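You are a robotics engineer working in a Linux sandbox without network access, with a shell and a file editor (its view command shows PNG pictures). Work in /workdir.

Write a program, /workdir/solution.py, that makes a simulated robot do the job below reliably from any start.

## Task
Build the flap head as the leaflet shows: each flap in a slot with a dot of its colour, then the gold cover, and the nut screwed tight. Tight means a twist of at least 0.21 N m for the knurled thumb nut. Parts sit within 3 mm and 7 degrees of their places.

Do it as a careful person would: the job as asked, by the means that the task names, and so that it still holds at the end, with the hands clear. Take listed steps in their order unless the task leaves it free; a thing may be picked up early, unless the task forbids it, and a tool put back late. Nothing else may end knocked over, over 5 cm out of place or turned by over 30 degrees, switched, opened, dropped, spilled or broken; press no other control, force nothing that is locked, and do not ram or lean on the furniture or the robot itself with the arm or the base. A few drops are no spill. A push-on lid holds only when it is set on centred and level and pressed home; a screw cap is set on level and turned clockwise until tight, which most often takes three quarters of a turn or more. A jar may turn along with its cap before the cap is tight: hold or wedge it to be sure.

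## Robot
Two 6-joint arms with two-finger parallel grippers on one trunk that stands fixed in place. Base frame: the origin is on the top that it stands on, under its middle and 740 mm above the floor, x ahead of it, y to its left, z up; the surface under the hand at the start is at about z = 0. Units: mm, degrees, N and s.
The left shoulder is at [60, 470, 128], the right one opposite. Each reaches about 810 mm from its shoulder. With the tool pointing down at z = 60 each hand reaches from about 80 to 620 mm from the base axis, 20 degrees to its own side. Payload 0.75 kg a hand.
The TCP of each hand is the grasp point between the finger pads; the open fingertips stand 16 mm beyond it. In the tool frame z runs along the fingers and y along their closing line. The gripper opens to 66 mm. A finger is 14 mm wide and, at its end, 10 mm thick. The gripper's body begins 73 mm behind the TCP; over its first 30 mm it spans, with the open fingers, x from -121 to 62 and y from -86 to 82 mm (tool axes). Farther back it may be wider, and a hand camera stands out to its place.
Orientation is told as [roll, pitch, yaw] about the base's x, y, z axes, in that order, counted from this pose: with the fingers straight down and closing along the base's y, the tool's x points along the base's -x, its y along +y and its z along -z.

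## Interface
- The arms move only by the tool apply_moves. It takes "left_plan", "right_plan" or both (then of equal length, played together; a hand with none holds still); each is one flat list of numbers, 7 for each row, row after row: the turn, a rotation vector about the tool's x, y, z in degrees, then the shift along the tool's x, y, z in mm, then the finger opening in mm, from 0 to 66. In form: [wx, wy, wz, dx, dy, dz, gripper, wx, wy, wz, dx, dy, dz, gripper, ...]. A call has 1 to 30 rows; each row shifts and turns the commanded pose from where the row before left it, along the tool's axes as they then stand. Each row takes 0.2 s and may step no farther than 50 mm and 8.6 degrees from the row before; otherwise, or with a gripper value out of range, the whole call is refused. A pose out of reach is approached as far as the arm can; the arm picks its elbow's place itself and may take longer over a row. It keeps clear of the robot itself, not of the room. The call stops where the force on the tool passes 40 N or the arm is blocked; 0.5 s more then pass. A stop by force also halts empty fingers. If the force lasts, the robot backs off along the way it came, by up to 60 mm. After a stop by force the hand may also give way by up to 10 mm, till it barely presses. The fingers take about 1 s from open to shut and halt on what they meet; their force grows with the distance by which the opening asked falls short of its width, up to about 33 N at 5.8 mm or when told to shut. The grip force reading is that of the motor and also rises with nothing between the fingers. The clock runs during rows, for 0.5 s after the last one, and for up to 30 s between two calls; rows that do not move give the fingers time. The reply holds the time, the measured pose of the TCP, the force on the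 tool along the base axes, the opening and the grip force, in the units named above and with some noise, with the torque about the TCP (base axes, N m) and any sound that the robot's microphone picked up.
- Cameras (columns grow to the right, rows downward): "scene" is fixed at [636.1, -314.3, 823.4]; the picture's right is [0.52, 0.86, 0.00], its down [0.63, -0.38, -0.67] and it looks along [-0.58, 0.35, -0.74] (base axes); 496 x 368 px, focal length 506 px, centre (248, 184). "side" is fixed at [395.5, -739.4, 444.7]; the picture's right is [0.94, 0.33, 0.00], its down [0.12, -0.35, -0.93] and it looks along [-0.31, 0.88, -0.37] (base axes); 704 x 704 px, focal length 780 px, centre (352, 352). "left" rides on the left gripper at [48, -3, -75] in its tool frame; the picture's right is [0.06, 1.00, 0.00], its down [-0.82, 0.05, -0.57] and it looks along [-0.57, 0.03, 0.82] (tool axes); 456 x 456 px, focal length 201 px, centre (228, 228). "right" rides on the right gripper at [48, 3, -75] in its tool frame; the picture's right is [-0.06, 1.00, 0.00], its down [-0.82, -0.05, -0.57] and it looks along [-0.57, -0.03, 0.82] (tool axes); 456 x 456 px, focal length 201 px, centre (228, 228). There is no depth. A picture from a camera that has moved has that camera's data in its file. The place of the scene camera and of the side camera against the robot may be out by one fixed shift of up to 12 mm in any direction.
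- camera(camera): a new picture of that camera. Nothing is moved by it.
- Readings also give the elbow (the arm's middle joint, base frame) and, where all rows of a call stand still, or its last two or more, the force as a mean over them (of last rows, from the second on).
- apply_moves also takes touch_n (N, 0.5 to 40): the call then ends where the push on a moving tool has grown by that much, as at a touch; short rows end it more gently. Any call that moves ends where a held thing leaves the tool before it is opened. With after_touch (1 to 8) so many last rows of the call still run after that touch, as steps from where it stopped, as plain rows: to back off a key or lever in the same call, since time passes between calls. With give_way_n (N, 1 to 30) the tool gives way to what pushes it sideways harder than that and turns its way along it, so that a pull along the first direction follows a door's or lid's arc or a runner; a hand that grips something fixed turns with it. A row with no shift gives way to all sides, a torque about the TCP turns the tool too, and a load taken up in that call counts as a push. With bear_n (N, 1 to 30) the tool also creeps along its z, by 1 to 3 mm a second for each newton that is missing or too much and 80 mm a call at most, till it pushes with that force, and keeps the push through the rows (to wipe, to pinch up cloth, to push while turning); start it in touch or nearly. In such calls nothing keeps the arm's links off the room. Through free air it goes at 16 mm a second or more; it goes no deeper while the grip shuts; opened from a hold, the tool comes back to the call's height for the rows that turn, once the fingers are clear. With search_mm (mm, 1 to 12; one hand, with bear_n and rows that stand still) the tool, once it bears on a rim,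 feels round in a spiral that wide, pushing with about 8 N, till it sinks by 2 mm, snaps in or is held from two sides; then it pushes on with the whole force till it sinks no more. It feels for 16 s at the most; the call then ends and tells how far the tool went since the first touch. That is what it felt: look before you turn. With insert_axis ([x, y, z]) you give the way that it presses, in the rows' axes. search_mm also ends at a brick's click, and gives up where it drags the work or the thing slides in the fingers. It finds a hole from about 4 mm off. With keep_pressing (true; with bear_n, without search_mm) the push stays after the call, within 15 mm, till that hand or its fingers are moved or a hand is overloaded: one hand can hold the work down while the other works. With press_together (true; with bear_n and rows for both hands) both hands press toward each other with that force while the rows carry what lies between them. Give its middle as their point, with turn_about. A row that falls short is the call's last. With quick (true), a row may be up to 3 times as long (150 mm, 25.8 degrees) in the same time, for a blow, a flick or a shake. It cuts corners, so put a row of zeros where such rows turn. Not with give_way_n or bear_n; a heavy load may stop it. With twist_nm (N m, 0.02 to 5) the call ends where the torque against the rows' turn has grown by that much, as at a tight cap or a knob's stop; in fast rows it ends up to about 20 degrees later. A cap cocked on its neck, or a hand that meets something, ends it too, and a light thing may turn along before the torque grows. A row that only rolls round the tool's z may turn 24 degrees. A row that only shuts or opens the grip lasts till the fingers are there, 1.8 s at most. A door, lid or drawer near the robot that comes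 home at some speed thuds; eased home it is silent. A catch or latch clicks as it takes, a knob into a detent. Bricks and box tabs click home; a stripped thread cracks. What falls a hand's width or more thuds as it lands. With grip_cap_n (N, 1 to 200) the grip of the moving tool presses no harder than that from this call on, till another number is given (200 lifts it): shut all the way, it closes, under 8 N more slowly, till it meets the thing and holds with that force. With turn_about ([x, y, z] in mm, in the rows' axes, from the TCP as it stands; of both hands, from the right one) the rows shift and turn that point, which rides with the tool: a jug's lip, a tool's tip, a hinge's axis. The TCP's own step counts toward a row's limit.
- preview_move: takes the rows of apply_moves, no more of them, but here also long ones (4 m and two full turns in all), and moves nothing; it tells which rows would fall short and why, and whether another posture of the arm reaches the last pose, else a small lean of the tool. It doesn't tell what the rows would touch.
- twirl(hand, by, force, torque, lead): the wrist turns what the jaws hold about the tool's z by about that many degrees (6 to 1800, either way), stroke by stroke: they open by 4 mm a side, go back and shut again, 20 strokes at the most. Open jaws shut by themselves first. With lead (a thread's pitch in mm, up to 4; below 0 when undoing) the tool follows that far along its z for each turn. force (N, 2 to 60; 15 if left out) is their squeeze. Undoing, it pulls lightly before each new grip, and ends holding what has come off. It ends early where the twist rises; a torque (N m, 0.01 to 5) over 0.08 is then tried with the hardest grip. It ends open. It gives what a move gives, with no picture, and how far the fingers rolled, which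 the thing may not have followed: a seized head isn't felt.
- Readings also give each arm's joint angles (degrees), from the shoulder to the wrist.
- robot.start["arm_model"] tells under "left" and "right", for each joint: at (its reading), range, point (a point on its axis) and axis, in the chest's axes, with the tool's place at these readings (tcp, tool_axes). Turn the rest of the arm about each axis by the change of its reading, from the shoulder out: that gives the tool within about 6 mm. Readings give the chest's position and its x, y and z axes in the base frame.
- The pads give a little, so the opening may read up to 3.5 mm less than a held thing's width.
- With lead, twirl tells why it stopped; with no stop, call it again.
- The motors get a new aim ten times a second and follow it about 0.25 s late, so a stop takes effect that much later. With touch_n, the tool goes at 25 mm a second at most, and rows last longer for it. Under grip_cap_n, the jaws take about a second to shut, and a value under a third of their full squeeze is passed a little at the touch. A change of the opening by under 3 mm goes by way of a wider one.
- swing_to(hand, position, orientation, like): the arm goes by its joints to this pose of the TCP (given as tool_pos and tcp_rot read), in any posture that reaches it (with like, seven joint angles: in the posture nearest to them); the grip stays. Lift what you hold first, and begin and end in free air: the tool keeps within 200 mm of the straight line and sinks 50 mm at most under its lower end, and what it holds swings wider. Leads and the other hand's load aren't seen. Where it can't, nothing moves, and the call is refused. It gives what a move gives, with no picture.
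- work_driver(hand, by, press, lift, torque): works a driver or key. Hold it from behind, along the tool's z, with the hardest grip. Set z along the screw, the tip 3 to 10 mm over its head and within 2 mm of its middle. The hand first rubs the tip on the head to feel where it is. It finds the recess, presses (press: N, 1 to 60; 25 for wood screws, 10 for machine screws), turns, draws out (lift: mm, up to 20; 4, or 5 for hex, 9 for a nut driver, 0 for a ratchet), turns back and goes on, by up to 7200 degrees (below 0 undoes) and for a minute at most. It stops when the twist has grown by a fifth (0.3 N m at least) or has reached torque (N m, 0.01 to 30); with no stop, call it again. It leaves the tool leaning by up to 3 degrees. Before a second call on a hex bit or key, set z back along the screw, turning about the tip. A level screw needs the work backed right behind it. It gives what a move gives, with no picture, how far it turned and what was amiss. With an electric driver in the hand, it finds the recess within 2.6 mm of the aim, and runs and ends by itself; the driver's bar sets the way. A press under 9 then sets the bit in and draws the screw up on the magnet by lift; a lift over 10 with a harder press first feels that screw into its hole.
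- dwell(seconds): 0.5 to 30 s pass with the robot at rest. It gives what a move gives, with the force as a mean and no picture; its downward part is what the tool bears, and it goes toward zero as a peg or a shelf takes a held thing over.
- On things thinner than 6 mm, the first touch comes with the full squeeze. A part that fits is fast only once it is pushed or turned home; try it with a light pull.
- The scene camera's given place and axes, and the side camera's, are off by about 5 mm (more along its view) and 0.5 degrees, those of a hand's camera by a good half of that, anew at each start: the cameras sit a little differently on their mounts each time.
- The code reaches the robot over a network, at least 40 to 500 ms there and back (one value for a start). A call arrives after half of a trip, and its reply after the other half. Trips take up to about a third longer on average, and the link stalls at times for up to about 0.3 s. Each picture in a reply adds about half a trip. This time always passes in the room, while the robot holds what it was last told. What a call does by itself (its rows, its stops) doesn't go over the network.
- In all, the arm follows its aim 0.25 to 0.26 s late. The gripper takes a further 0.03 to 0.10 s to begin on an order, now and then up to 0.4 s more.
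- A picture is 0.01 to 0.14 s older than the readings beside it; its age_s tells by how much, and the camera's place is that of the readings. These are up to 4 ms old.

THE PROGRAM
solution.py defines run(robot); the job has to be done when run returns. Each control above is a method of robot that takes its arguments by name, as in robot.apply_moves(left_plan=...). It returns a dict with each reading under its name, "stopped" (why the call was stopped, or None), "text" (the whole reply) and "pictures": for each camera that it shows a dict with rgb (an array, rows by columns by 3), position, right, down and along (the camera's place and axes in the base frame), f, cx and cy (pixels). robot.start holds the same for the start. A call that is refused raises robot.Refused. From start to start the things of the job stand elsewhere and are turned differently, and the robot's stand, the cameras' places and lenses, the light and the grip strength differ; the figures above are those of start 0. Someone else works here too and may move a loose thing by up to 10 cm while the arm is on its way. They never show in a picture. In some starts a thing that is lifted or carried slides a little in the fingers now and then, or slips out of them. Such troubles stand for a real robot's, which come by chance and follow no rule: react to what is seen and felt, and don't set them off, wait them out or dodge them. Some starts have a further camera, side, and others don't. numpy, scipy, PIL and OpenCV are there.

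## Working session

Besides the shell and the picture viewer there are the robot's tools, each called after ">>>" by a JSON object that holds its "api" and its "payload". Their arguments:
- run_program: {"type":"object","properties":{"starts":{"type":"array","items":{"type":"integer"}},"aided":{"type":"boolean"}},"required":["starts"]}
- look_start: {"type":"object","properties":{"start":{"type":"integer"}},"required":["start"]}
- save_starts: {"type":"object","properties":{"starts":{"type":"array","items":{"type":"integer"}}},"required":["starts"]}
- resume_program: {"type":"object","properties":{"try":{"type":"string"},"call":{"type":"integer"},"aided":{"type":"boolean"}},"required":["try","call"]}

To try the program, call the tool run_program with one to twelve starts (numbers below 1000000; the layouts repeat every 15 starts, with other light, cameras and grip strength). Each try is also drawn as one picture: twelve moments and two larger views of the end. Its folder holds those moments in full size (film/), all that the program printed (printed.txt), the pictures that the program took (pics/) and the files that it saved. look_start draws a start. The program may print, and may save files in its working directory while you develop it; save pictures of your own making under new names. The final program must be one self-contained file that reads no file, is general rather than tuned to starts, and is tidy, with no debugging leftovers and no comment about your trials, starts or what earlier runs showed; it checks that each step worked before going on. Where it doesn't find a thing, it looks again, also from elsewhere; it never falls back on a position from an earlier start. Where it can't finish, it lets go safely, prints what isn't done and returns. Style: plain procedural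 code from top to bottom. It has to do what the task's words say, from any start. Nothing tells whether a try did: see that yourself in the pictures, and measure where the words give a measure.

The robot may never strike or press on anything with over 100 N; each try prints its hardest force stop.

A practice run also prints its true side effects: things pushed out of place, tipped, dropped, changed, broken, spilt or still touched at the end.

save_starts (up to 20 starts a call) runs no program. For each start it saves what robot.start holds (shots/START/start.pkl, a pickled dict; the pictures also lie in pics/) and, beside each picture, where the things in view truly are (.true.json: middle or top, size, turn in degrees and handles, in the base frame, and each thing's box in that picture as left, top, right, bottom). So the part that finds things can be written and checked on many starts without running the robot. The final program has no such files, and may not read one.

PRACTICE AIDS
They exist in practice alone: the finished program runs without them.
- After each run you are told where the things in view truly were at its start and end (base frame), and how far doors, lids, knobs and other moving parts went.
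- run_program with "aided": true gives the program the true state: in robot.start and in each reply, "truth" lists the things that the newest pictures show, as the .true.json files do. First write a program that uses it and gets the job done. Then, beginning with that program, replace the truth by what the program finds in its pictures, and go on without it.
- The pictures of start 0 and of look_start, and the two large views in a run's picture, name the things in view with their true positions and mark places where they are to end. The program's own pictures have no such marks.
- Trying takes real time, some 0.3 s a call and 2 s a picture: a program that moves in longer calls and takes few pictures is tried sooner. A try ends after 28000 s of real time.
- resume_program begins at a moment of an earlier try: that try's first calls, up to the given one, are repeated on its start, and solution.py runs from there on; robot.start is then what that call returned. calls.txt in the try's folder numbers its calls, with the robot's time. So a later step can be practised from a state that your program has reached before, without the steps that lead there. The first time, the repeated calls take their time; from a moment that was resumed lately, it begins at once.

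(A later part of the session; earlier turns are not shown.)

```bash
cd /workdir; wc -l src/*.py; cat tmp/build.sh; cat src/10_geometry.py src/20_models.py
```

```text
   82 src/10_geometry.py
  152 src/20_models.py
  162 src/30_vision.py
  305 src/40_finding.py
  103 src/50_arms.py
  243 src/60_motion.py
   93 src/70_survey.py
  320 src/75_handling.py
   81 src/80_flaps.py
  142 src/85_cover_nut.py
   28 src/90_run.py
 1711 total
#!/bin/bash
# usage: build.sh [extra files...]
cd /workdir && cat src/[0-9]*.py "$@" > solution.py && python -c "import ast;ast.parse(open('solution.py').read())" && wc -l solution.py
import cv2
import numpy as np
from scipy.optimize import least_squares, linear_sum_assignment
from scipy.signal import fftconvolve
from scipy.spatial import ConvexHull
from scipy.spatial.transform import Rotation


# ---------------------------------------------------------------- geometry (mm, degrees)

def turn(vector):
    """The 4 x 4 pose of a turn by a rotation vector."""
    pose = np.eye(4)
    pose[:3, :3] = cv2.Rodrigues(np.radians(np.asarray(vector, float)))[0]
    return pose


def rx(angle):
    return turn([angle, 0, 0])


def ry(angle):
    return turn([0, angle, 0])


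def rz(angle):
    return turn([0, 0, angle])


def shift(x, y, z):
    pose = np.eye(4)
    pose[:3, 3] = x, y, z
    return pose


def inv(pose):
    return np.linalg.inv(pose)


def carry(pose, points):
    return np.asarray(points, float) @ pose[:3, :3].T + pose[:3, 3]


def turn_of(pose):
    return Rotation.from_matrix(pose[:3, :3]).as_rotvec(degrees=True)


def as_step(pose):
    """A pose as six numbers: rotation vector, then shift."""
    return np.r_[turn_of(pose), pose[:3, 3]]


def from_step(step):
    return shift(*step[3:]) @ turn(step[:3])


def placed(pose, position):
    """The same orientation at another position."""
    moved = pose.copy()
    moved[:3, 3] = position
    return moved


def heading(vector):
    return float(np.degrees(np.arctan2(vector[1], vector[0])))


def wrap(angle):
    return (angle + 180) % 360 - 180


def norm(vector):
    return float(np.linalg.norm(vector))


def ring(radius, count, z=0.0, first=0.0, last=360.0):
    angles = np.radians(first + (np.arange(count) + 0.5) * (last - first) / count)
    return np.stack([radius * np.cos(angles), radius * np.sin(angles), np.full(count, z)], 1)


DOWN = ry(180)


# ---------------------------------------------------------------- shapes of the parts
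# An outline is an array of edge points: place (3), direction (3), a place just inside the
# surface (3), the kind of that surface and a weight. A solid is the planes of a convex body.

RED, GREEN, BLUE, GOLD, DARK, BRIGHT, VIVID, ANY = range(8)
NAMES = {RED: "red", GREEN: "green", BLUE: "blue"}

HUB_TOP, HUB_RADIUS, STUD_TOP, STUD_RADIUS = 74.6, 30.3, 99.8, 5.0
DOT_RING, DOT_RADIUS, PLATE_HALF, PLATE_TOP = 15.37, 4.0, 65.2, 8.0
SLOT_FLOOR, SLOT_BACK, SLOT_WIDE, SLOT_NECK = 40.0, 21.1, 5.77, 2.94
ROOT_RADIUS = 21.95
FLAP_LENGTH, FLAP_HEIGHT, PAD_HALF, PAD_START = 42.3, 34.9, 5.9, 13.5
ROOT_WIDE, ROOT_NECK, NECK_START, COLLAR_START, COLLAR_END, COLLAR_HALF = 4.64, 2.04, 9.1, 11.2, 16.0, 3.9


def line_edge(start, end, inside, kind, count, weight=1.0, margin=0.15):
    start, end = np.array(start, float), np.array(end, float)
    points = start + np.linspace(margin, 1 - margin, count)[:, None] * (end - start)
    along = np.tile((end - start) / norm(end - start), (count, 1))
    return np.c_[points, along, points + inside, np.full(count, kind), np.full(count, weight)]


def round_edge(centre, radius, kind, count, weight=1.0, first=0.0, last=360.0, side=1.0):
    out = ring(1.0, count, 0.0, first, last)
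    points = centre + radius * out
    return np.c_[points, np.cross([0, 0, 1], out), points - side * out,
                 np.full(count, kind), np.full(count, weight)]


def moved_outline(pose, outline):
    return np.c_[carry(pose, outline[:, :3]), outline[:, 3:6] @ pose[:3, :3].T,
                 carry(pose, outline[:, 6:9]), outline[:, 9:]]


def prism(corners, low, high):
    return np.array([[x, y, z] for x, y, *_ in corners for z in (low, high)], float)


def block(x0, x1, half, low, high):
    return prism([(x0, -half), (x0, half), (x1, half), (x1, -half)], low, high)


def solid(corners):
    return np.unique(ConvexHull(corners).equations.round(6), axis=0)


def moved_solids(pose, solids):
    return [planes @ inv(pose) for planes in solids]


# A flap's frame: origin under the middle of the root's back, x towards the pad, z up.
ROOT_BODY = prism([(0, -ROOT_WIDE), (0, ROOT_WIDE), (NECK_START, ROOT_NECK), (NECK_START, -ROOT_NECK)],
                  0, FLAP_HEIGHT)
COLLAR_BODY = block(COLLAR_START, COLLAR_END, COLLAR_HALF, 0, FLAP_HEIGHT)
PAD_BODY = block(PAD_START, FLAP_LENGTH - 0.3, PAD_HALF - 0.3, 0.6, FLAP_HEIGHT - 0.6)
FLAP_SOLIDS = [solid(body) for body in (
    ROOT_BODY, block(NECK_START - 1, COLLAR_START + 1, ROOT_NECK, 0, FLAP_HEIGHT), COLLAR_BODY, PAD_BODY)]
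PAD_MIDDLE = PAD_BODY.mean(0)


def flap_outline(colour):
    top, pad, end = FLAP_HEIGHT, PAD_HALF - 0.3, FLAP_LENGTH - 0.3
    edges = []
    for z, pad_z, down in ((top, top - 0.6, -1), (0, 0.6, 1)):
        edges += [line_edge((0, -ROOT_WIDE, z), (0, ROOT_WIDE, z), (1, 0, down), DARK, 7, margin=0.2),
                  line_edge((COLLAR_END, -COLLAR_HALF, z), (COLLAR_END, COLLAR_HALF, z), (1, 0, 0), colour, 6,
                            margin=0.25),
                  line_edge((end, 2 - pad, pad_z), (end, pad - 2, pad_z), (-1, 0, down), colour, 6)]
        for s in (1, -1):
            edges += [line_edge((0, s * ROOT_WIDE, z), (NECK_START, s * ROOT_NECK, z), (0, -s, down), ANY, 5),
                      line_edge((COLLAR_END + 2, s * pad, pad_z), (end - 2, s * pad, pad_z), (0, -s, down),
                                colour, 8, 0.5, 0.05)]
    for s in (1, -1):
        edges += [line_edge((0, s * ROOT_WIDE, 0), (0, s * ROOT_WIDE, top), (1, -s, 0), DARK, 10, margin=0.1),
                  line_edge((end, s * pad, 1), (end, s * pad, top - 1), (-1, -s, 0), colour, 6, 0.5)]
    return np.vstack(edges)


FLAPS = {colour: {"name": name + " flap", "kind": colour, "outline": flap_outline(colour), "solids": FLAP_SOLIDS,
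                  "middle": PAD_MIDDLE, "centre": np.array([FLAP_LENGTH / 2, 0, FLAP_HEIGHT / 2]),
                  "width": 2 * PAD_HALF} for colour, name in NAMES.items()}


def round_part(name, kind, radius, height, hole, collar):
    """A disc with a hole, over a narrower collar. Its frame: origin under its middle, z up."""
    top = round_edge((0, 0, height), 0.983 * radius, kind, 48)
    low = round_edge((0, 0, collar), 0.983 * radius, kind, 48, 0.7)
    top[:, 8] -= 1
    low[:, 8] += 1
    outline = np.vstack([top, low, round_edge((0, 0, height), hole, BRIGHT, 20, 0.7, side=-1)])
    body = prism(ring(0.98 * radius, 24), collar, height)
    middle = np.array([0, 0, (collar + height) / 2])
    return {"name": name, "kind": kind, "outline": outline, "solids": [solid(body)], "middle": middle,
            "centre": middle, "width": 2 * radius, "height": height, "hole": hole}


COVER = round_part("cover", GOLD, 28.0, 9.3, 6.0, 0.0)
NUT = round_part("nut", DARK, 16.0, 16.0, 5.35, 6.0)

# The hub's frame: origin on the bench under the stud, x through slot 0, z up.
DOT_PLACES = np.array([carry(rz(40 * slot), [DOT_RING, 0, HUB_TOP]) for slot in range(9)])
HUB_SOLIDS = [solid(prism(ring(HUB_RADIUS, 18), SLOT_FLOOR, HUB_TOP)),
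              solid(prism(ring(35.0, 18), SLOT_FLOOR - 4, SLOT_FLOOR)),
              solid(prism(ring(STUD_RADIUS + 0.6, 12), HUB_TOP, STUD_TOP)),
              solid(block(-PLATE_HALF, PLATE_HALF, PLATE_HALF, 0, PLATE_TOP))]
COVER_SEAT = shift(0, 0, 76.0)
NUT_SEAT = COVER_SEAT @ shift(0, 0, COVER["height"])


def seat(slot):
    """The pose, in the hub's frame, of a flap that sits in this slot."""
    return rz(40 * slot) @ shift(ROOT_RADIUS, 0, HUB_TOP - FLAP_HEIGHT)


def dots_outline():
    return np.vstack([round_edge(place, DOT_RADIUS, VIVID, 14) for place in DOT_PLACES])


def teeth_outline(filled):
    edges = []
    for slot in range(9):
        part = [round_edge((0, 0, HUB_TOP), HUB_RADIUS, BRIGHT, 6, 0.6, 9, 31)]
        if slot not in filled:
            part += [line_edge((SLOT_BACK, s * SLOT_WIDE, HUB_TOP), (HUB_RADIUS - 0.15, s * SLOT_NECK, HUB_TOP),
                               (0, s, 0), BRIGHT, 4, 0.4, 0.25) for s in (1, -1)]
        edges.append(moved_outline(rz(40 * slot), np.vstack(part)))
    return np.vstack(edges)


def plate_outline():
    side = np.vstack([line_edge((PLATE_HALF, -PLATE_HALF, z), (PLATE_HALF, PLATE_HALF, z), (-1, 0, up), DARK, 30,
                                0.6, 0.04) for z, up in ((0, 1), (PLATE_TOP, -1))])
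    return np.vstack([moved_outline(rz(90 * k), side) for k in range(4)])


def finger_outline(gap):
    edges = []
    for s in (1, -1):
        y = gap / 2 + 0.52
        edges += [line_edge((6.84, s * y, 17.2), (-2.53, s * y, 17.2), (0, s, 0), DARK, 8, margin=0.25),
                  line_edge((-2.53, s * y, 17.2), (-15.49, s * (y + 2.97), -27.8), (0, s, 0), DARK, 20, margin=0.06),
                  line_edge((6.84, s * (y + 4.07), 17.2), (12.6, s * (y + 7.17), -2.8), (0, 0, -1), DARK, 16,
                            margin=0.1)]
    return np.vstack(edges)


def finger_bodies(gap):
    """The corners of a hull round each finger, in the tool's frame."""
    levels = ((18.2, -3.3, 7.8, 0.0, 6.0), (-20, -14, 18.5, 2.0, 18.0), (-55, -25, 29, 4.0, 30.0))
    return [np.array([(x, s * (gap / 2 + y), z) for z, back, front, inner, outer in levels
                      for x in (back, front) for y in (inner, outer)]) for s in (1, -1)]
```

```bash
cd /workdir; cat src/30_vision.py src/40_finding.py
```

```text
# ---------------------------------------------------------------- pictures

def make_view(picture, gap=None):
    """A picture with its camera's pose and, for each kind of surface, a map that is high on it."""
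    camera = np.eye(4)
    camera[:3] = np.stack([picture[key] for key in ("right", "down", "along", "position")], 1)
    camera[:3, :3] = Rotation.from_matrix(camera[:3, :3]).as_matrix()
    rgb = np.asarray(picture["rgb"], np.float32)
    return {"rgb": rgb, "camera": camera, "f": picture["f"], "centre": np.array([picture["cx"], picture["cy"]]),
            "gap": gap, "hidden_by": []}


def project(view, points):
    """Pixels of points that are given in the camera's frame."""
    return points[..., :2] / np.maximum(points[..., 2:], 1.0) * view["f"] + view["centre"]


def pixels_of(view, points):
    return project(view, carry(inv(view["camera"]), points))


def sample(image, pixels, method=cv2.INTER_LINEAR):
    grid = (pixels - 0.5).astype(np.float32).reshape(-1, pixels.shape[-2], 2)
    values = cv2.remap(image, grid[..., 0], grid[..., 1], method, borderMode=cv2.BORDER_REPLICATE)
    return values.reshape(pixels.shape[:-1] + image.shape[2:])


def blocked(points, eye, solids):
    """Which points have one of the solids between them and the eye."""
    hit = np.zeros(len(points), bool)
    for planes in solids:
        height = points @ planes[:, :3].T + planes[:, 3] + 0.05
        slope = (eye - points) @ planes[:, :3].T
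        cut = -height / np.where(np.abs(slope) < 1e-9, 1e-9, slope)
        hit |= np.where(slope < 0, cut, 0).max(1).clip(0) < np.where(slope >= 0, cut, 1).min(1)
    return hit


def visible(view, pose, points, solids=()):
    """Which points of a thing at this pose lie in the picture with nothing in front of them."""
    local = inv(view["camera"]) @ pose
    pixels = project(view, carry(local, points))
    inside = (pixels > 3).all(1) & (pixels < np.array(view["rgb"].shape[1::-1]) - 3).all(1)
    inside &= carry(local, points)[:, 2] > 15
    screens = list(solids) + moved_solids(inv(pose), view["hidden_by"])
    inside[inside] = ~blocked(points[inside], inv(local)[:3, 3], screens)
    return inside


def strengths(rgb):
    """For each kind of surface, a measure that is linear in the colour and high on it."""
    r, g, b = np.moveaxis(rgb, -1, 0)
    grey = (r + g + b) / 3
    return np.stack([r - g, g - 0.65 * (r + b), b - r, r - b, -grey, grey, rgb.max(-1) - rgb.min(-1), 0 * grey])


def find_edges(view, pixels, normals, kinds, reach):
    """Along each normal, the offset of the likeliest edge and how clear it is (0 to 1)."""
    steps = np.arange(-reach - 1, reach + 1.01, 0.25)
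    line = pixels[:, None] + steps[:, None] * normals[:, None]
    across = (normals[:, ::-1] * [1, -1])[:, None]
    profile = sum(sample(view["rgb"], line + side * across, cv2.INTER_CUBIC) for side in (-0.9, 0, 0.9)) / 3
    each = np.arange(len(pixels))
    surface = strengths(profile)[kinds, each]
    change = np.linalg.norm(profile[:, 6:] - profile[:, :-6], axis=2)
    drop = np.where(kinds[:, None] == ANY, 0.5 * change, surface[:, :-6] - surface[:, 6:])
    steps = steps[3:-3]
    peak = (change[:, 1:-1] >= change[:, 2:]) & (change[:, 1:-1] >= change[:, :-2])
    score = np.sqrt(drop[:, 1:-1].clip(0)) * peak * np.exp(-(steps[1:-1] / reach) ** 2)
    best = score.argmax(1) + 1
    before, top, after = (change[each, best + k] for k in (-1, 0, 1))
    offset = steps[best] + 0.125 * (before - after) / np.minimum(before - 2 * top + after, -1e-6)
    return offset, (score.max(1) > 0) * np.clip((drop[each, best] - 3) / 20, 0, 1)


def match_edges(view, pose, outline, solids, reach):
    """The visible points of an outline: their pixels, normals, offsets to an edge and how clear that is."""
    edge, local = outline[visible(view, pose, outline[:, :3], solids)], inv(view["camera"]) @ pose
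    if len(edge) < 10:
        return None
    pixels, ahead, inner = (project(view, carry(local, points)) for points in (
        edge[:, :3], edge[:, :3] + 0.1 * edge[:, 3:6], edge[:, 6:9]))
    normals = (ahead - pixels)[:, ::-1] * [1, -1]
    normals /= np.linalg.norm(normals, axis=1, keepdims=True) + 1e-9
    normals *= np.where(((pixels - inner) * normals).sum(1) < 0, -1, 1)[:, None]
    crease = creases(edge, inv(local)[:3, 3], solids)
    offset, clear = find_edges(view, pixels, normals, np.where(crease, ANY, edge[:, 9]).astype(int), reach)
    return edge, crease, pixels, normals, offset, clear


def evidence(view, pose, outline, solids):
    """How much of a picture's edges an outline explains, less what it puts where there is none."""
    matched = match_edges(view, pose, outline, solids, 2)
    if matched is None:
        return 0.0
    edge, crease, pixels, normals, offset, clear = matched
    alike = (np.linalg.norm(pixels[:, None] - pixels, axis=2) < 1.5) & (np.abs(normals @ normals.T) > 0.8)
    gain = np.where((clear > 0.1) & (np.abs(offset) < 0.8), 1.0, np.where(crease, -0.2, -0.5))
    return float((gain * edge[:, 10] / alike.sum(1).clip(1)).sum())


def fit_outline(view, pose, outline, solids, reaches, prior, spread, pivot=(0, 0, 0)):
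    """Moves a thing till its outline lies on the picture's edges.

    The pose is also drawn to the prior, which is known to within spread (three turns and three
    shifts about the pivot, in the thing's axes). Dark things may look swollen by a part of a pixel.
    Returns the pose and the share of the visible outline that lies on an edge.
    """
    to_pivot = shift(*pivot)
    to_camera = inv(view["camera"])
    share = swell = 0.0
    for reach in reaches:
        matched = match_edges(view, pose, outline, solids, reach)
        if matched is None:
            return pose, 0.0
        edge, crease, pixels, normals, offset, clear = matched
        found = pixels + offset[:, None] * normals
        weight = clear * edge[:, 10] * np.where(crease, 0.3, 1)
        arms, swells = edge[:, :3] - pivot, np.where(edge[:, 9] == BRIGHT, -1.0, 1.0) * ~crease
        for _ in range(4):
            local = to_camera @ pose
            points = carry(local, edge[:, :3])
            miss = ((project(view, points) - found) * normals).sum(1) + swell * swells
            pull = np.c_[normals, -(normals * points[:, :2]).sum(1) / points[:, 2]] * view["f"] / points[:, 2:]
            pull = pull @ local[:3, :3]
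            slopes = np.c_[np.radians(np.cross(arms, pull)), pull, swells]
            trust = weight / (1 + (miss / (0.22 * reach)) ** 2) ** 2 / (0.3 + 0.1 * reach) ** 2
            hold = 1 / np.r_[spread, 0.2] ** 2
            drift = np.r_[as_step(inv(prior @ to_pivot) @ pose @ to_pivot), swell]
            step = np.linalg.solve(slopes.T @ (slopes * trust[:, None]) + np.diag(hold),
                                   -slopes.T @ (trust * miss) - hold * drift)
            pose, swell = pose @ to_pivot @ from_step(step[:6]) @ inv(to_pivot), swell + step[6]
        counted = edge[:, 10] * ~crease
        share = float((counted * (clear > 0.15) * (np.abs(miss) < 0.7)).sum() / max(counted.sum(), 8))
    return pose, share


def fit_nearby(view, guess, outline, solids, spread, pivot, prior=None):
    """Fits an outline from a guess and, while much of it finds no edge, from places round that guess."""
    best = guess, 0.0
    for aside in np.vstack([np.zeros(3), ring(4, 6), ring(8, 8), ring(4, 4, 5), ring(4, 4, -5)]):
        fit = fit_outline(view, shift(*aside) @ guess, outline, solids, [7, 5, 4, 3, 2],
                          shift(*aside) @ (guess if prior is None else prior), spread, pivot)
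        best = max(best, fit, key=lambda fit: fit[1])
        if best[1] > 0.76:
            break
    return best


def creases(edge, eye, solids):
    """Which edge points lie between two visible faces of one body."""
    inward = edge[:, 6:9] - edge[:, :3]
    bevelled = np.abs(inward).sum(1) > 1.9
    sight = eye - edge[:, :3]
    sight /= np.linalg.norm(sight, axis=1, keepdims=True)
    behind = edge[:, :3] - 0.6 * sight
    within = np.zeros(len(edge), bool)
    for planes in solids:
        within |= (behind @ planes[:, :3].T + planes[:, 3] < -0.03).all(1)
    return bevelled & within



# ---------------------------------------------------------------- finding things in a picture

def cell_places(z, step):
    x, y = np.meshgrid(np.arange(-120, 480, step), np.arange(-420, 420, step), indexing="ij")
    return np.stack([x, y, np.full(x.shape, z)], -1)


def from_above(view, z, step):
    """The work area as if seen from above at this height, with the place of each cell."""
    places = cell_places(z, step)
    local = carry(inv(view["camera"]), places)
    pixels = project(view, local)
    seen = (local[..., 2] > 20) & (pixels > 1).all(-1) & (pixels < np.array(view["rgb"].shape[1::-1]) - 1).all(-1)
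    return sample(view["rgb"], pixels.clip(-10, 2000)), places, seen


BENCH_STEP = 3
BENCH_CELLS = cell_places(0, BENCH_STEP)


def hub_scene(flaps, covered=False):
    """The hub's outline and solids, with flaps in these slots and with or without the cover."""
    solids = HUB_SOLIDS + [planes for slot in flaps for planes in moved_solids(seat(slot), FLAP_SOLIDS)]
    top = moved_outline(COVER_SEAT, COVER["outline"]) if covered else dots_outline()
    return (np.vstack([top, teeth_outline(flaps), plate_outline()]),
            solids + moved_solids(COVER_SEAT, COVER["solids"]) * covered)


def find_hub(view):
    """Seeks the ring of dots whose colours go round three times, and fits the hub to it."""
    step = 1.5
    rgb, places, seen = from_above(view, HUB_TOP, step)
    hue = (rgb @ np.exp(2j * np.pi * np.arange(3) / 3)) / (rgb.mean(-1) + 40) * seen
    cells = np.arange(-16, 17) * step
    spot = cells[:, None] + 1j * cells[None, :]
    band = np.exp(-((np.abs(spot) - DOT_RING) / 4) ** 2)
    answers = [fftconvolve(hue, band / band.sum() * np.exp(-3j * way * np.angle(-spot)), "same") for way in (1, -1)]
    score = np.maximum(*np.abs(answers)) - 0.6 * fftconvolve(np.abs(hue), np.abs(spot) < 7, "same") / 69
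    best, best_share = None, 0.6
    for _ in range(4):
        cell = np.unravel_index(score.argmax(), score.shape)
        score[np.linalg.norm(places - places[cell], axis=2) < 30] = -np.inf
        way = 0 if abs(answers[0][cell]) > abs(answers[1][cell]) else 1
        angle = np.degrees(np.angle(answers[way][cell])) / (3 if way else -3)
        sight = places[cell] - view["camera"][:3, 3]
        for farther in (0.0, -0.07, 0.07):
            guess = shift(*(places[cell] + farther * sight - [0, 0, HUB_TOP])) @ rz(angle)
            pose, share = fit_outline(view, guess, np.vstack([dots_outline(), teeth_outline([])]), HUB_SOLIDS,
                                      [3, 3, 2, 2], guess, [3, 3, 5, 8, 8, 15], (0, 0, HUB_TOP))
            if share > best_share:
                best, best_share = pose, share
        if best is not None:
            break
    if best is None:
        return None
    outline, solids = hub_scene([])
    fits = [fit_outline(view, best @ rz(40 * slot), outline, solids, [6, 4, 3, 2], best @ rz(40 * slot),
                        [3, 3, 2, 5, 5, 8], (0, 0, HUB_TOP)) for slot in range(9)]
    return max(fits, key=lambda fit: fit[1])[0]


def dot_colours(view, hub):
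    """The colour of each slot's dot: three of each, as they fit the picture best."""
    spots = carry(hub, DOT_PLACES[:, None] + ring(2.0, 8))
    shown = visible(view, np.eye(4), spots.reshape(-1, 3), moved_solids(hub, HUB_SOLIDS[2:3])).reshape(9, 8, 1)
    rgb = sample(view["rgb"], pixels_of(view, spots))
    tint = ((rgb / rgb.mean(-1, keepdims=True).clip(1) - 1) * shown).mean(1)
    return (linear_sum_assignment(np.repeat(tint, 3, axis=1), maximize=True)[1] // 3).tolist(), tint.max(1)


def find_mount(view, tool, gap):
    """The hand camera's true pose on the tool, from where it sees the open fingers."""
    fits = [fit_outline(view, tool @ shift(*nudge), finger_outline(gap), [], [12, 8, 5, 3, 2], tool,
                        [0.3, 0.3, 0.3, 4, 3, 5], carry(inv(tool), view["camera"][:3, 3]))
            for nudge in ((0, 0, 0), (3, 0, -4), (-3, 0, 4), (0, 2, 0), (0, -2, 0), (2, 0, 2), (-2, 0, -2))]
    return inv(max(fits, key=lambda fit: fit[1])[0]) @ view["camera"]


def bench_balance(view):
    """Gains that give the green bench, and so all else, the same colour in any light."""
    rgb, _, seen = from_above(view, 0, 6)
    r, g, b = np.moveaxis(rgb, -1, 0)
    bench = rgb[seen & (g > 1.12 * r) & (g > 1.03 * b) & (g > 60) & (g < 245)]
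    if len(bench) < 100:
        return np.ones(3)
    return np.array([0.79, 1.0, 0.86]) / np.median(bench / bench[:, 1:2], axis=0)


def bare_bench(view):
    """Which cells of the bench a picture shows to be bare."""
    rgb, places, seen = from_above(view, 0, BENCH_STEP)
    seen &= sample(open_area(view).astype(np.float32), pixels_of(view, places).clip(-10, 2000)) > 0.9
    r, g, b = np.moveaxis(np.log(cv2.medianBlur(rgb, 3) + 6), -1, 0)
    return seen & (np.abs(r - g + 0.22) < 0.11) & (np.abs(b - g + 0.14) < 0.1)


def colour_masks(view):
    if "masks" not in view:
        rgb = cv2.GaussianBlur(view["rgb"], (0, 0), 0.7)
        r, g, b = np.moveaxis(np.log(rgb + 6), -1, 0)
        warm, cool, grey = r - g, b - g, rgb.mean(-1)
        light = np.percentile(grey[:180], 70)
        view["masks"] = {RED: (warm > 0.33) & (cool > -0.4),
                         GREEN: (warm + cool < -0.62) & (warm < -0.2) & (cool < -0.22),
                         BLUE: (cool - warm > 0.36) & (cool > 0.12) & (warm < -0.08),
                         GOLD: (warm > -0.06) & (warm < 0.6) & (cool < -0.3),
                         DARK: (grey < 0.62 * light) & (np.hypot(warm, cool) < 0.24)}
    return view["masks"]


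def paint(image, pixels, value):
    """Fills the hull of these pixels."""
    pixels = pixels - 0.4 * np.sign(pixels - pixels.mean(0))
    hull = cv2.convexHull(np.round((pixels.clip(-2000, 2000) - 0.5) * 8).astype(np.int32))
    cv2.fillConvexPoly(image, hull, value, shift=3)


def open_area(view, bodies=()):
    """The part of the picture that neither the fingers nor these bodies cover."""
    area = np.ones(view["rgb"].shape[:2], np.uint8)
    for body in list(view["fingers"]) + list(bodies):
        if carry(inv(view["camera"]), body)[:, 2].min() > 2:
            paint(area, pixels_of(view, body), 0)
    return area > 0


def on_level(view, pixel, z):
    """Where a pixel's line of sight meets this height, or None."""
    sight = view["camera"][:3, :3] @ np.r_[(pixel - view["centre"]) / view["f"], 1]
    if sight[2] > -0.2 or view["camera"][2, 3] < z:
        return None
    return view["camera"][:3, 3] + sight * (z - view["camera"][2, 3]) / sight[2]


def within_work(place):
    return -75 < place[0] < 375 and abs(place[1]) < 420


def blobs(view, mask, z, least, most):
    """The patches of a mask that lie in the work area and have an area (mm2) between least and most."""
    mask = cv2.morphologyEx(mask.astype(np.uint8), cv2.MORPH_OPEN, np.ones((3, 3), np.uint8))
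    count, labels, stats, middles = cv2.connectedComponentsWithStats(mask, connectivity=4)
    for label in range(1, count):
        place = on_level(view, middles[label] + 0.5, z)
        if place is None or not within_work(place):
            continue
        local = carry(inv(view["camera"]), place)
        if least < stats[label, 4] * local[2] ** 3 / norm(local) / view["f"] ** 2 < most and stats[label, 4] > 25:
            yield labels == label


# The ways a part can rest, each as its pose over a place on the bench.
STANCES = {"upright": np.eye(4),
           "lying": shift(0, 0, PAD_HALF) @ rx(90) @ shift(-FLAP_LENGTH / 2, 0, -FLAP_HEIGHT / 2)}


def middle_of(thing):
    return carry(thing["pose"], thing["part"]["middle"])


def footing(thing):
    """The level place, with its yaw, on which a thing rests in its stance."""
    stance = STANCES[thing["stance"]]
    return (shift(*middle_of(thing)) @ rz(heading(thing["pose"][:, 0]))
            @ shift(*-carry(stance, thing["part"]["middle"])))


def refit(view, thing):
    """Fits a thing near its last pose: level in its stance, or tilted if that is much better. Returns the share."""
    part, stance = thing["part"], STANCES[thing["stance"]]
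    fits = []
    for tilt in (1, 12):
        spread = np.r_[np.abs(stance[:3, :3].T @ [tilt, tilt, 3]), 3, 3, 3]
        fits.append(fit_nearby(view, thing["pose"], part["outline"], part["solids"], spread, part["middle"],
                               footing(thing) @ stance))
        if fits[0][1] > 0.76:
            break
    pose, share = fits[-1] if fits[-1][1] > fits[0][1] + 0.1 else fits[0]
    if share > 0.55:
        thing["pose"] = pose
    return share


def flap_match(view, pose, patch, area):
    """How well a flap at this pose explains a patch of colour, and how far off (pixels) its middle is."""
    parts = [(PAD_BODY, 1), (COLLAR_BODY, 2), (ROOT_BODY, 2)]
    if carry(inv(pose), view["camera"][:3, 3])[0] > PAD_START:
        parts.reverse()
    parts = [(pixels_of(view, carry(pose, body)), value) for body, value in parts]
    corners = np.vstack([pixels for pixels, _ in parts])
    low = corners.min(0).clip(0, area.shape[1] - 1).astype(int)
    high = np.maximum(corners.max(0).clip(0, area.shape[1] - 1).astype(int), low) + 1
    window = np.s_[low[1]:high[1], low[0]:high[0]]
    drawn = np.zeros(area[window].shape, np.uint8)
    for pixels, value in parts:
        paint(drawn, pixels - low, value)
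    pad, root = (drawn == 1) & area[window], (drawn == 2) & area[window]
    if pad.sum() < 10:
        return 0.0, np.zeros(2)
    shared = (pad & patch["mask"][window]).sum()
    darkness = ((root & colour_masks(view)[DARK][window]).sum() + 2) / (root.sum() + 6)
    middle = np.argwhere(pad).mean(0)[::-1] + low
    return shared / (pad.sum() + patch["size"] - shared) * (0.5 + 0.5 * darkness), patch["middle"] - middle


def flap_guesses(view, patch, area, stance, yaws):
    """Poses at these yaws that lay a flap's pad over a patch, the best match first."""
    middle = carry(STANCES[stance], PAD_MIDDLE)
    guesses = []
    for yaw in yaws:
        pixel = patch["middle"] + 0.5
        for _ in range(3):
            place = on_level(view, pixel, middle[2] + 5)
            if place is None:
                break
            pose = shift(*place) @ rz(yaw) @ shift(*-middle) @ STANCES[stance]
            match, off = flap_match(view, pose, patch, area)
            guesses.append((match, yaw, pose))
            pixel = pixel + off
            if norm(off) < 0.7 or match < 0.25:
                break
    return sorted(guesses, key=lambda guess: -guess[0])


def fit_patch(view, colour, patch, area, stance):
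    """The flap in this stance that best explains a patch of its colour, or None."""
    coarse = flap_guesses(view, patch, area, stance, range(0, 360, 15))
    if not coarse or coarse[0][0] < 0.35:
        return None
    tilt = STANCES[stance][:3, :3]
    spread = np.r_[np.abs(tilt.T @ [1, 1, 10]), np.abs(tilt.T @ [6, 6, 5])]
    fits = []
    for change in (0, -5, 5, -10, 10):
        guess = flap_guesses(view, patch, area, stance, [coarse[0][1] + change])[0][2]
        pose, share = fit_outline(view, guess, FLAPS[colour]["outline"], FLAP_SOLIDS, [6, 4, 3, 2, 2], guess, spread,
                                  PAD_MIDDLE)
        whole = visible(view, pose, np.vstack([ROOT_BODY, PAD_BODY])).mean()
        score = flap_match(view, pose, patch, area)[0] * (0.4 + 0.6 * share) * min(whole + 0.2, 1)
        fits.append({"part": FLAPS[colour], "pose": pose, "stance": stance, "score": score})
    return max(fits, key=lambda fit: fit["score"])


def find_flaps(view, colour, covered=()):
    """The flaps of a colour that are not behind the covered bodies."""
    area, found = open_area(view, covered), []
    for mask in blobs(view, colour_masks(view)[colour] & area, 20, 120, 2200):
        patch = {"mask": mask, "size": mask.sum(), "middle": np.argwhere(mask).mean(0)[::-1]}
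        fits = []
        for stance in STANCES:
            fits += filter(None, [fit_patch(view, colour, patch, area, stance)])
            if fits and fits[0]["score"] > 0.62:
                break
        found += [fit for fit in sorted(fits, key=lambda fit: -fit["score"])[:1] if fit["score"] > 0.4]
    return found


def shows_pad(view, colour, pose):
    """Whether the picture has this colour where the pad of a flap at this pose would be."""
    x, z = (grid.ravel() for grid in np.meshgrid(np.linspace(20, 38, 5), np.linspace(4, 31, 5)))
    points = np.vstack([np.c_[x, np.full(25, s * PAD_HALF), z] for s in (1, -1)]
                       + [np.c_[x, (z - 17.5) / 5, np.full(25, FLAP_HEIGHT)]])
    points = points[visible(view, pose, points, FLAP_SOLIDS)]
    if len(points) < 8:
        return False
    return sample(colour_masks(view)[colour].astype(np.float32), pixels_of(view, carry(pose, points))).mean() > 0.6


def has_its_colour(view, part, pose):
    """Whether the face of a round part at this pose looks as it should."""
    points = np.vstack([ring(part["hole"] + share * (part["width"] / 2 - part["hole"]), 16, part["height"])
                        for share in (0.35, 0.7)])
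    points = points[visible(view, pose, points)]
    if len(points) < 6:
        return False
    r, g, b = np.median(sample(view["rgb"], pixels_of(view, carry(pose, points))), axis=0) + 6
    if part is COVER:
        return r > 0.93 * g and (b < 0.8 * g or min(r, g) > 215)
    return g < 1.1 * min(r, b) and max(r, b) < 1.4 * g and g < 0.9 * np.percentile(view["rgb"][:180, :, 1], 70)


def find_round(view, part, base):
    """Seeks the two circles of a round part's rim and hole, where it lies flat at about this height."""
    step = 1.5
    rgb, places, seen = from_above(view, base + part["height"], step)
    rgb = np.log(cv2.GaussianBlur(rgb, (0, 0), 0.8) + 20)
    slopes = np.gradient(rgb, axis=0) + 1j * np.gradient(rgb, axis=1)
    edges = (slopes ** 2).sum(-1) / ((np.abs(slopes) ** 2).sum(-1) + 0.003) * seen
    cells = np.arange(-22, 23) * step
    spot = cells[:, None] + 1j * cells[None, :]
    bands = [np.exp(-((np.abs(spot) - radius) / 1.5) ** 2) for radius in (part["width"] / 2, part["hole"])]
    score = np.minimum(*[fftconvolve(edges, band / band.sum() * np.exp(-2j * np.angle(spot)), "same").real
                         for band in bands])
    found = []
    for _ in range(5):
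        cell = np.unravel_index(score.argmax(), score.shape)
        if score[cell] < 0.25:
            break
        score[np.linalg.norm(places - places[cell], axis=2) < 15] = 0
        thing = {"part": part, "pose": shift(*places[cell][:2], base), "stance": "upright"}
        thing["score"] = refit(view, thing)
        if thing["score"] > 0.55 and within_work(middle_of(thing)) and has_its_colour(view, part, thing["pose"]):
            found.append(thing)
    return sorted(found, key=lambda thing: -thing["score"])[:1]
```

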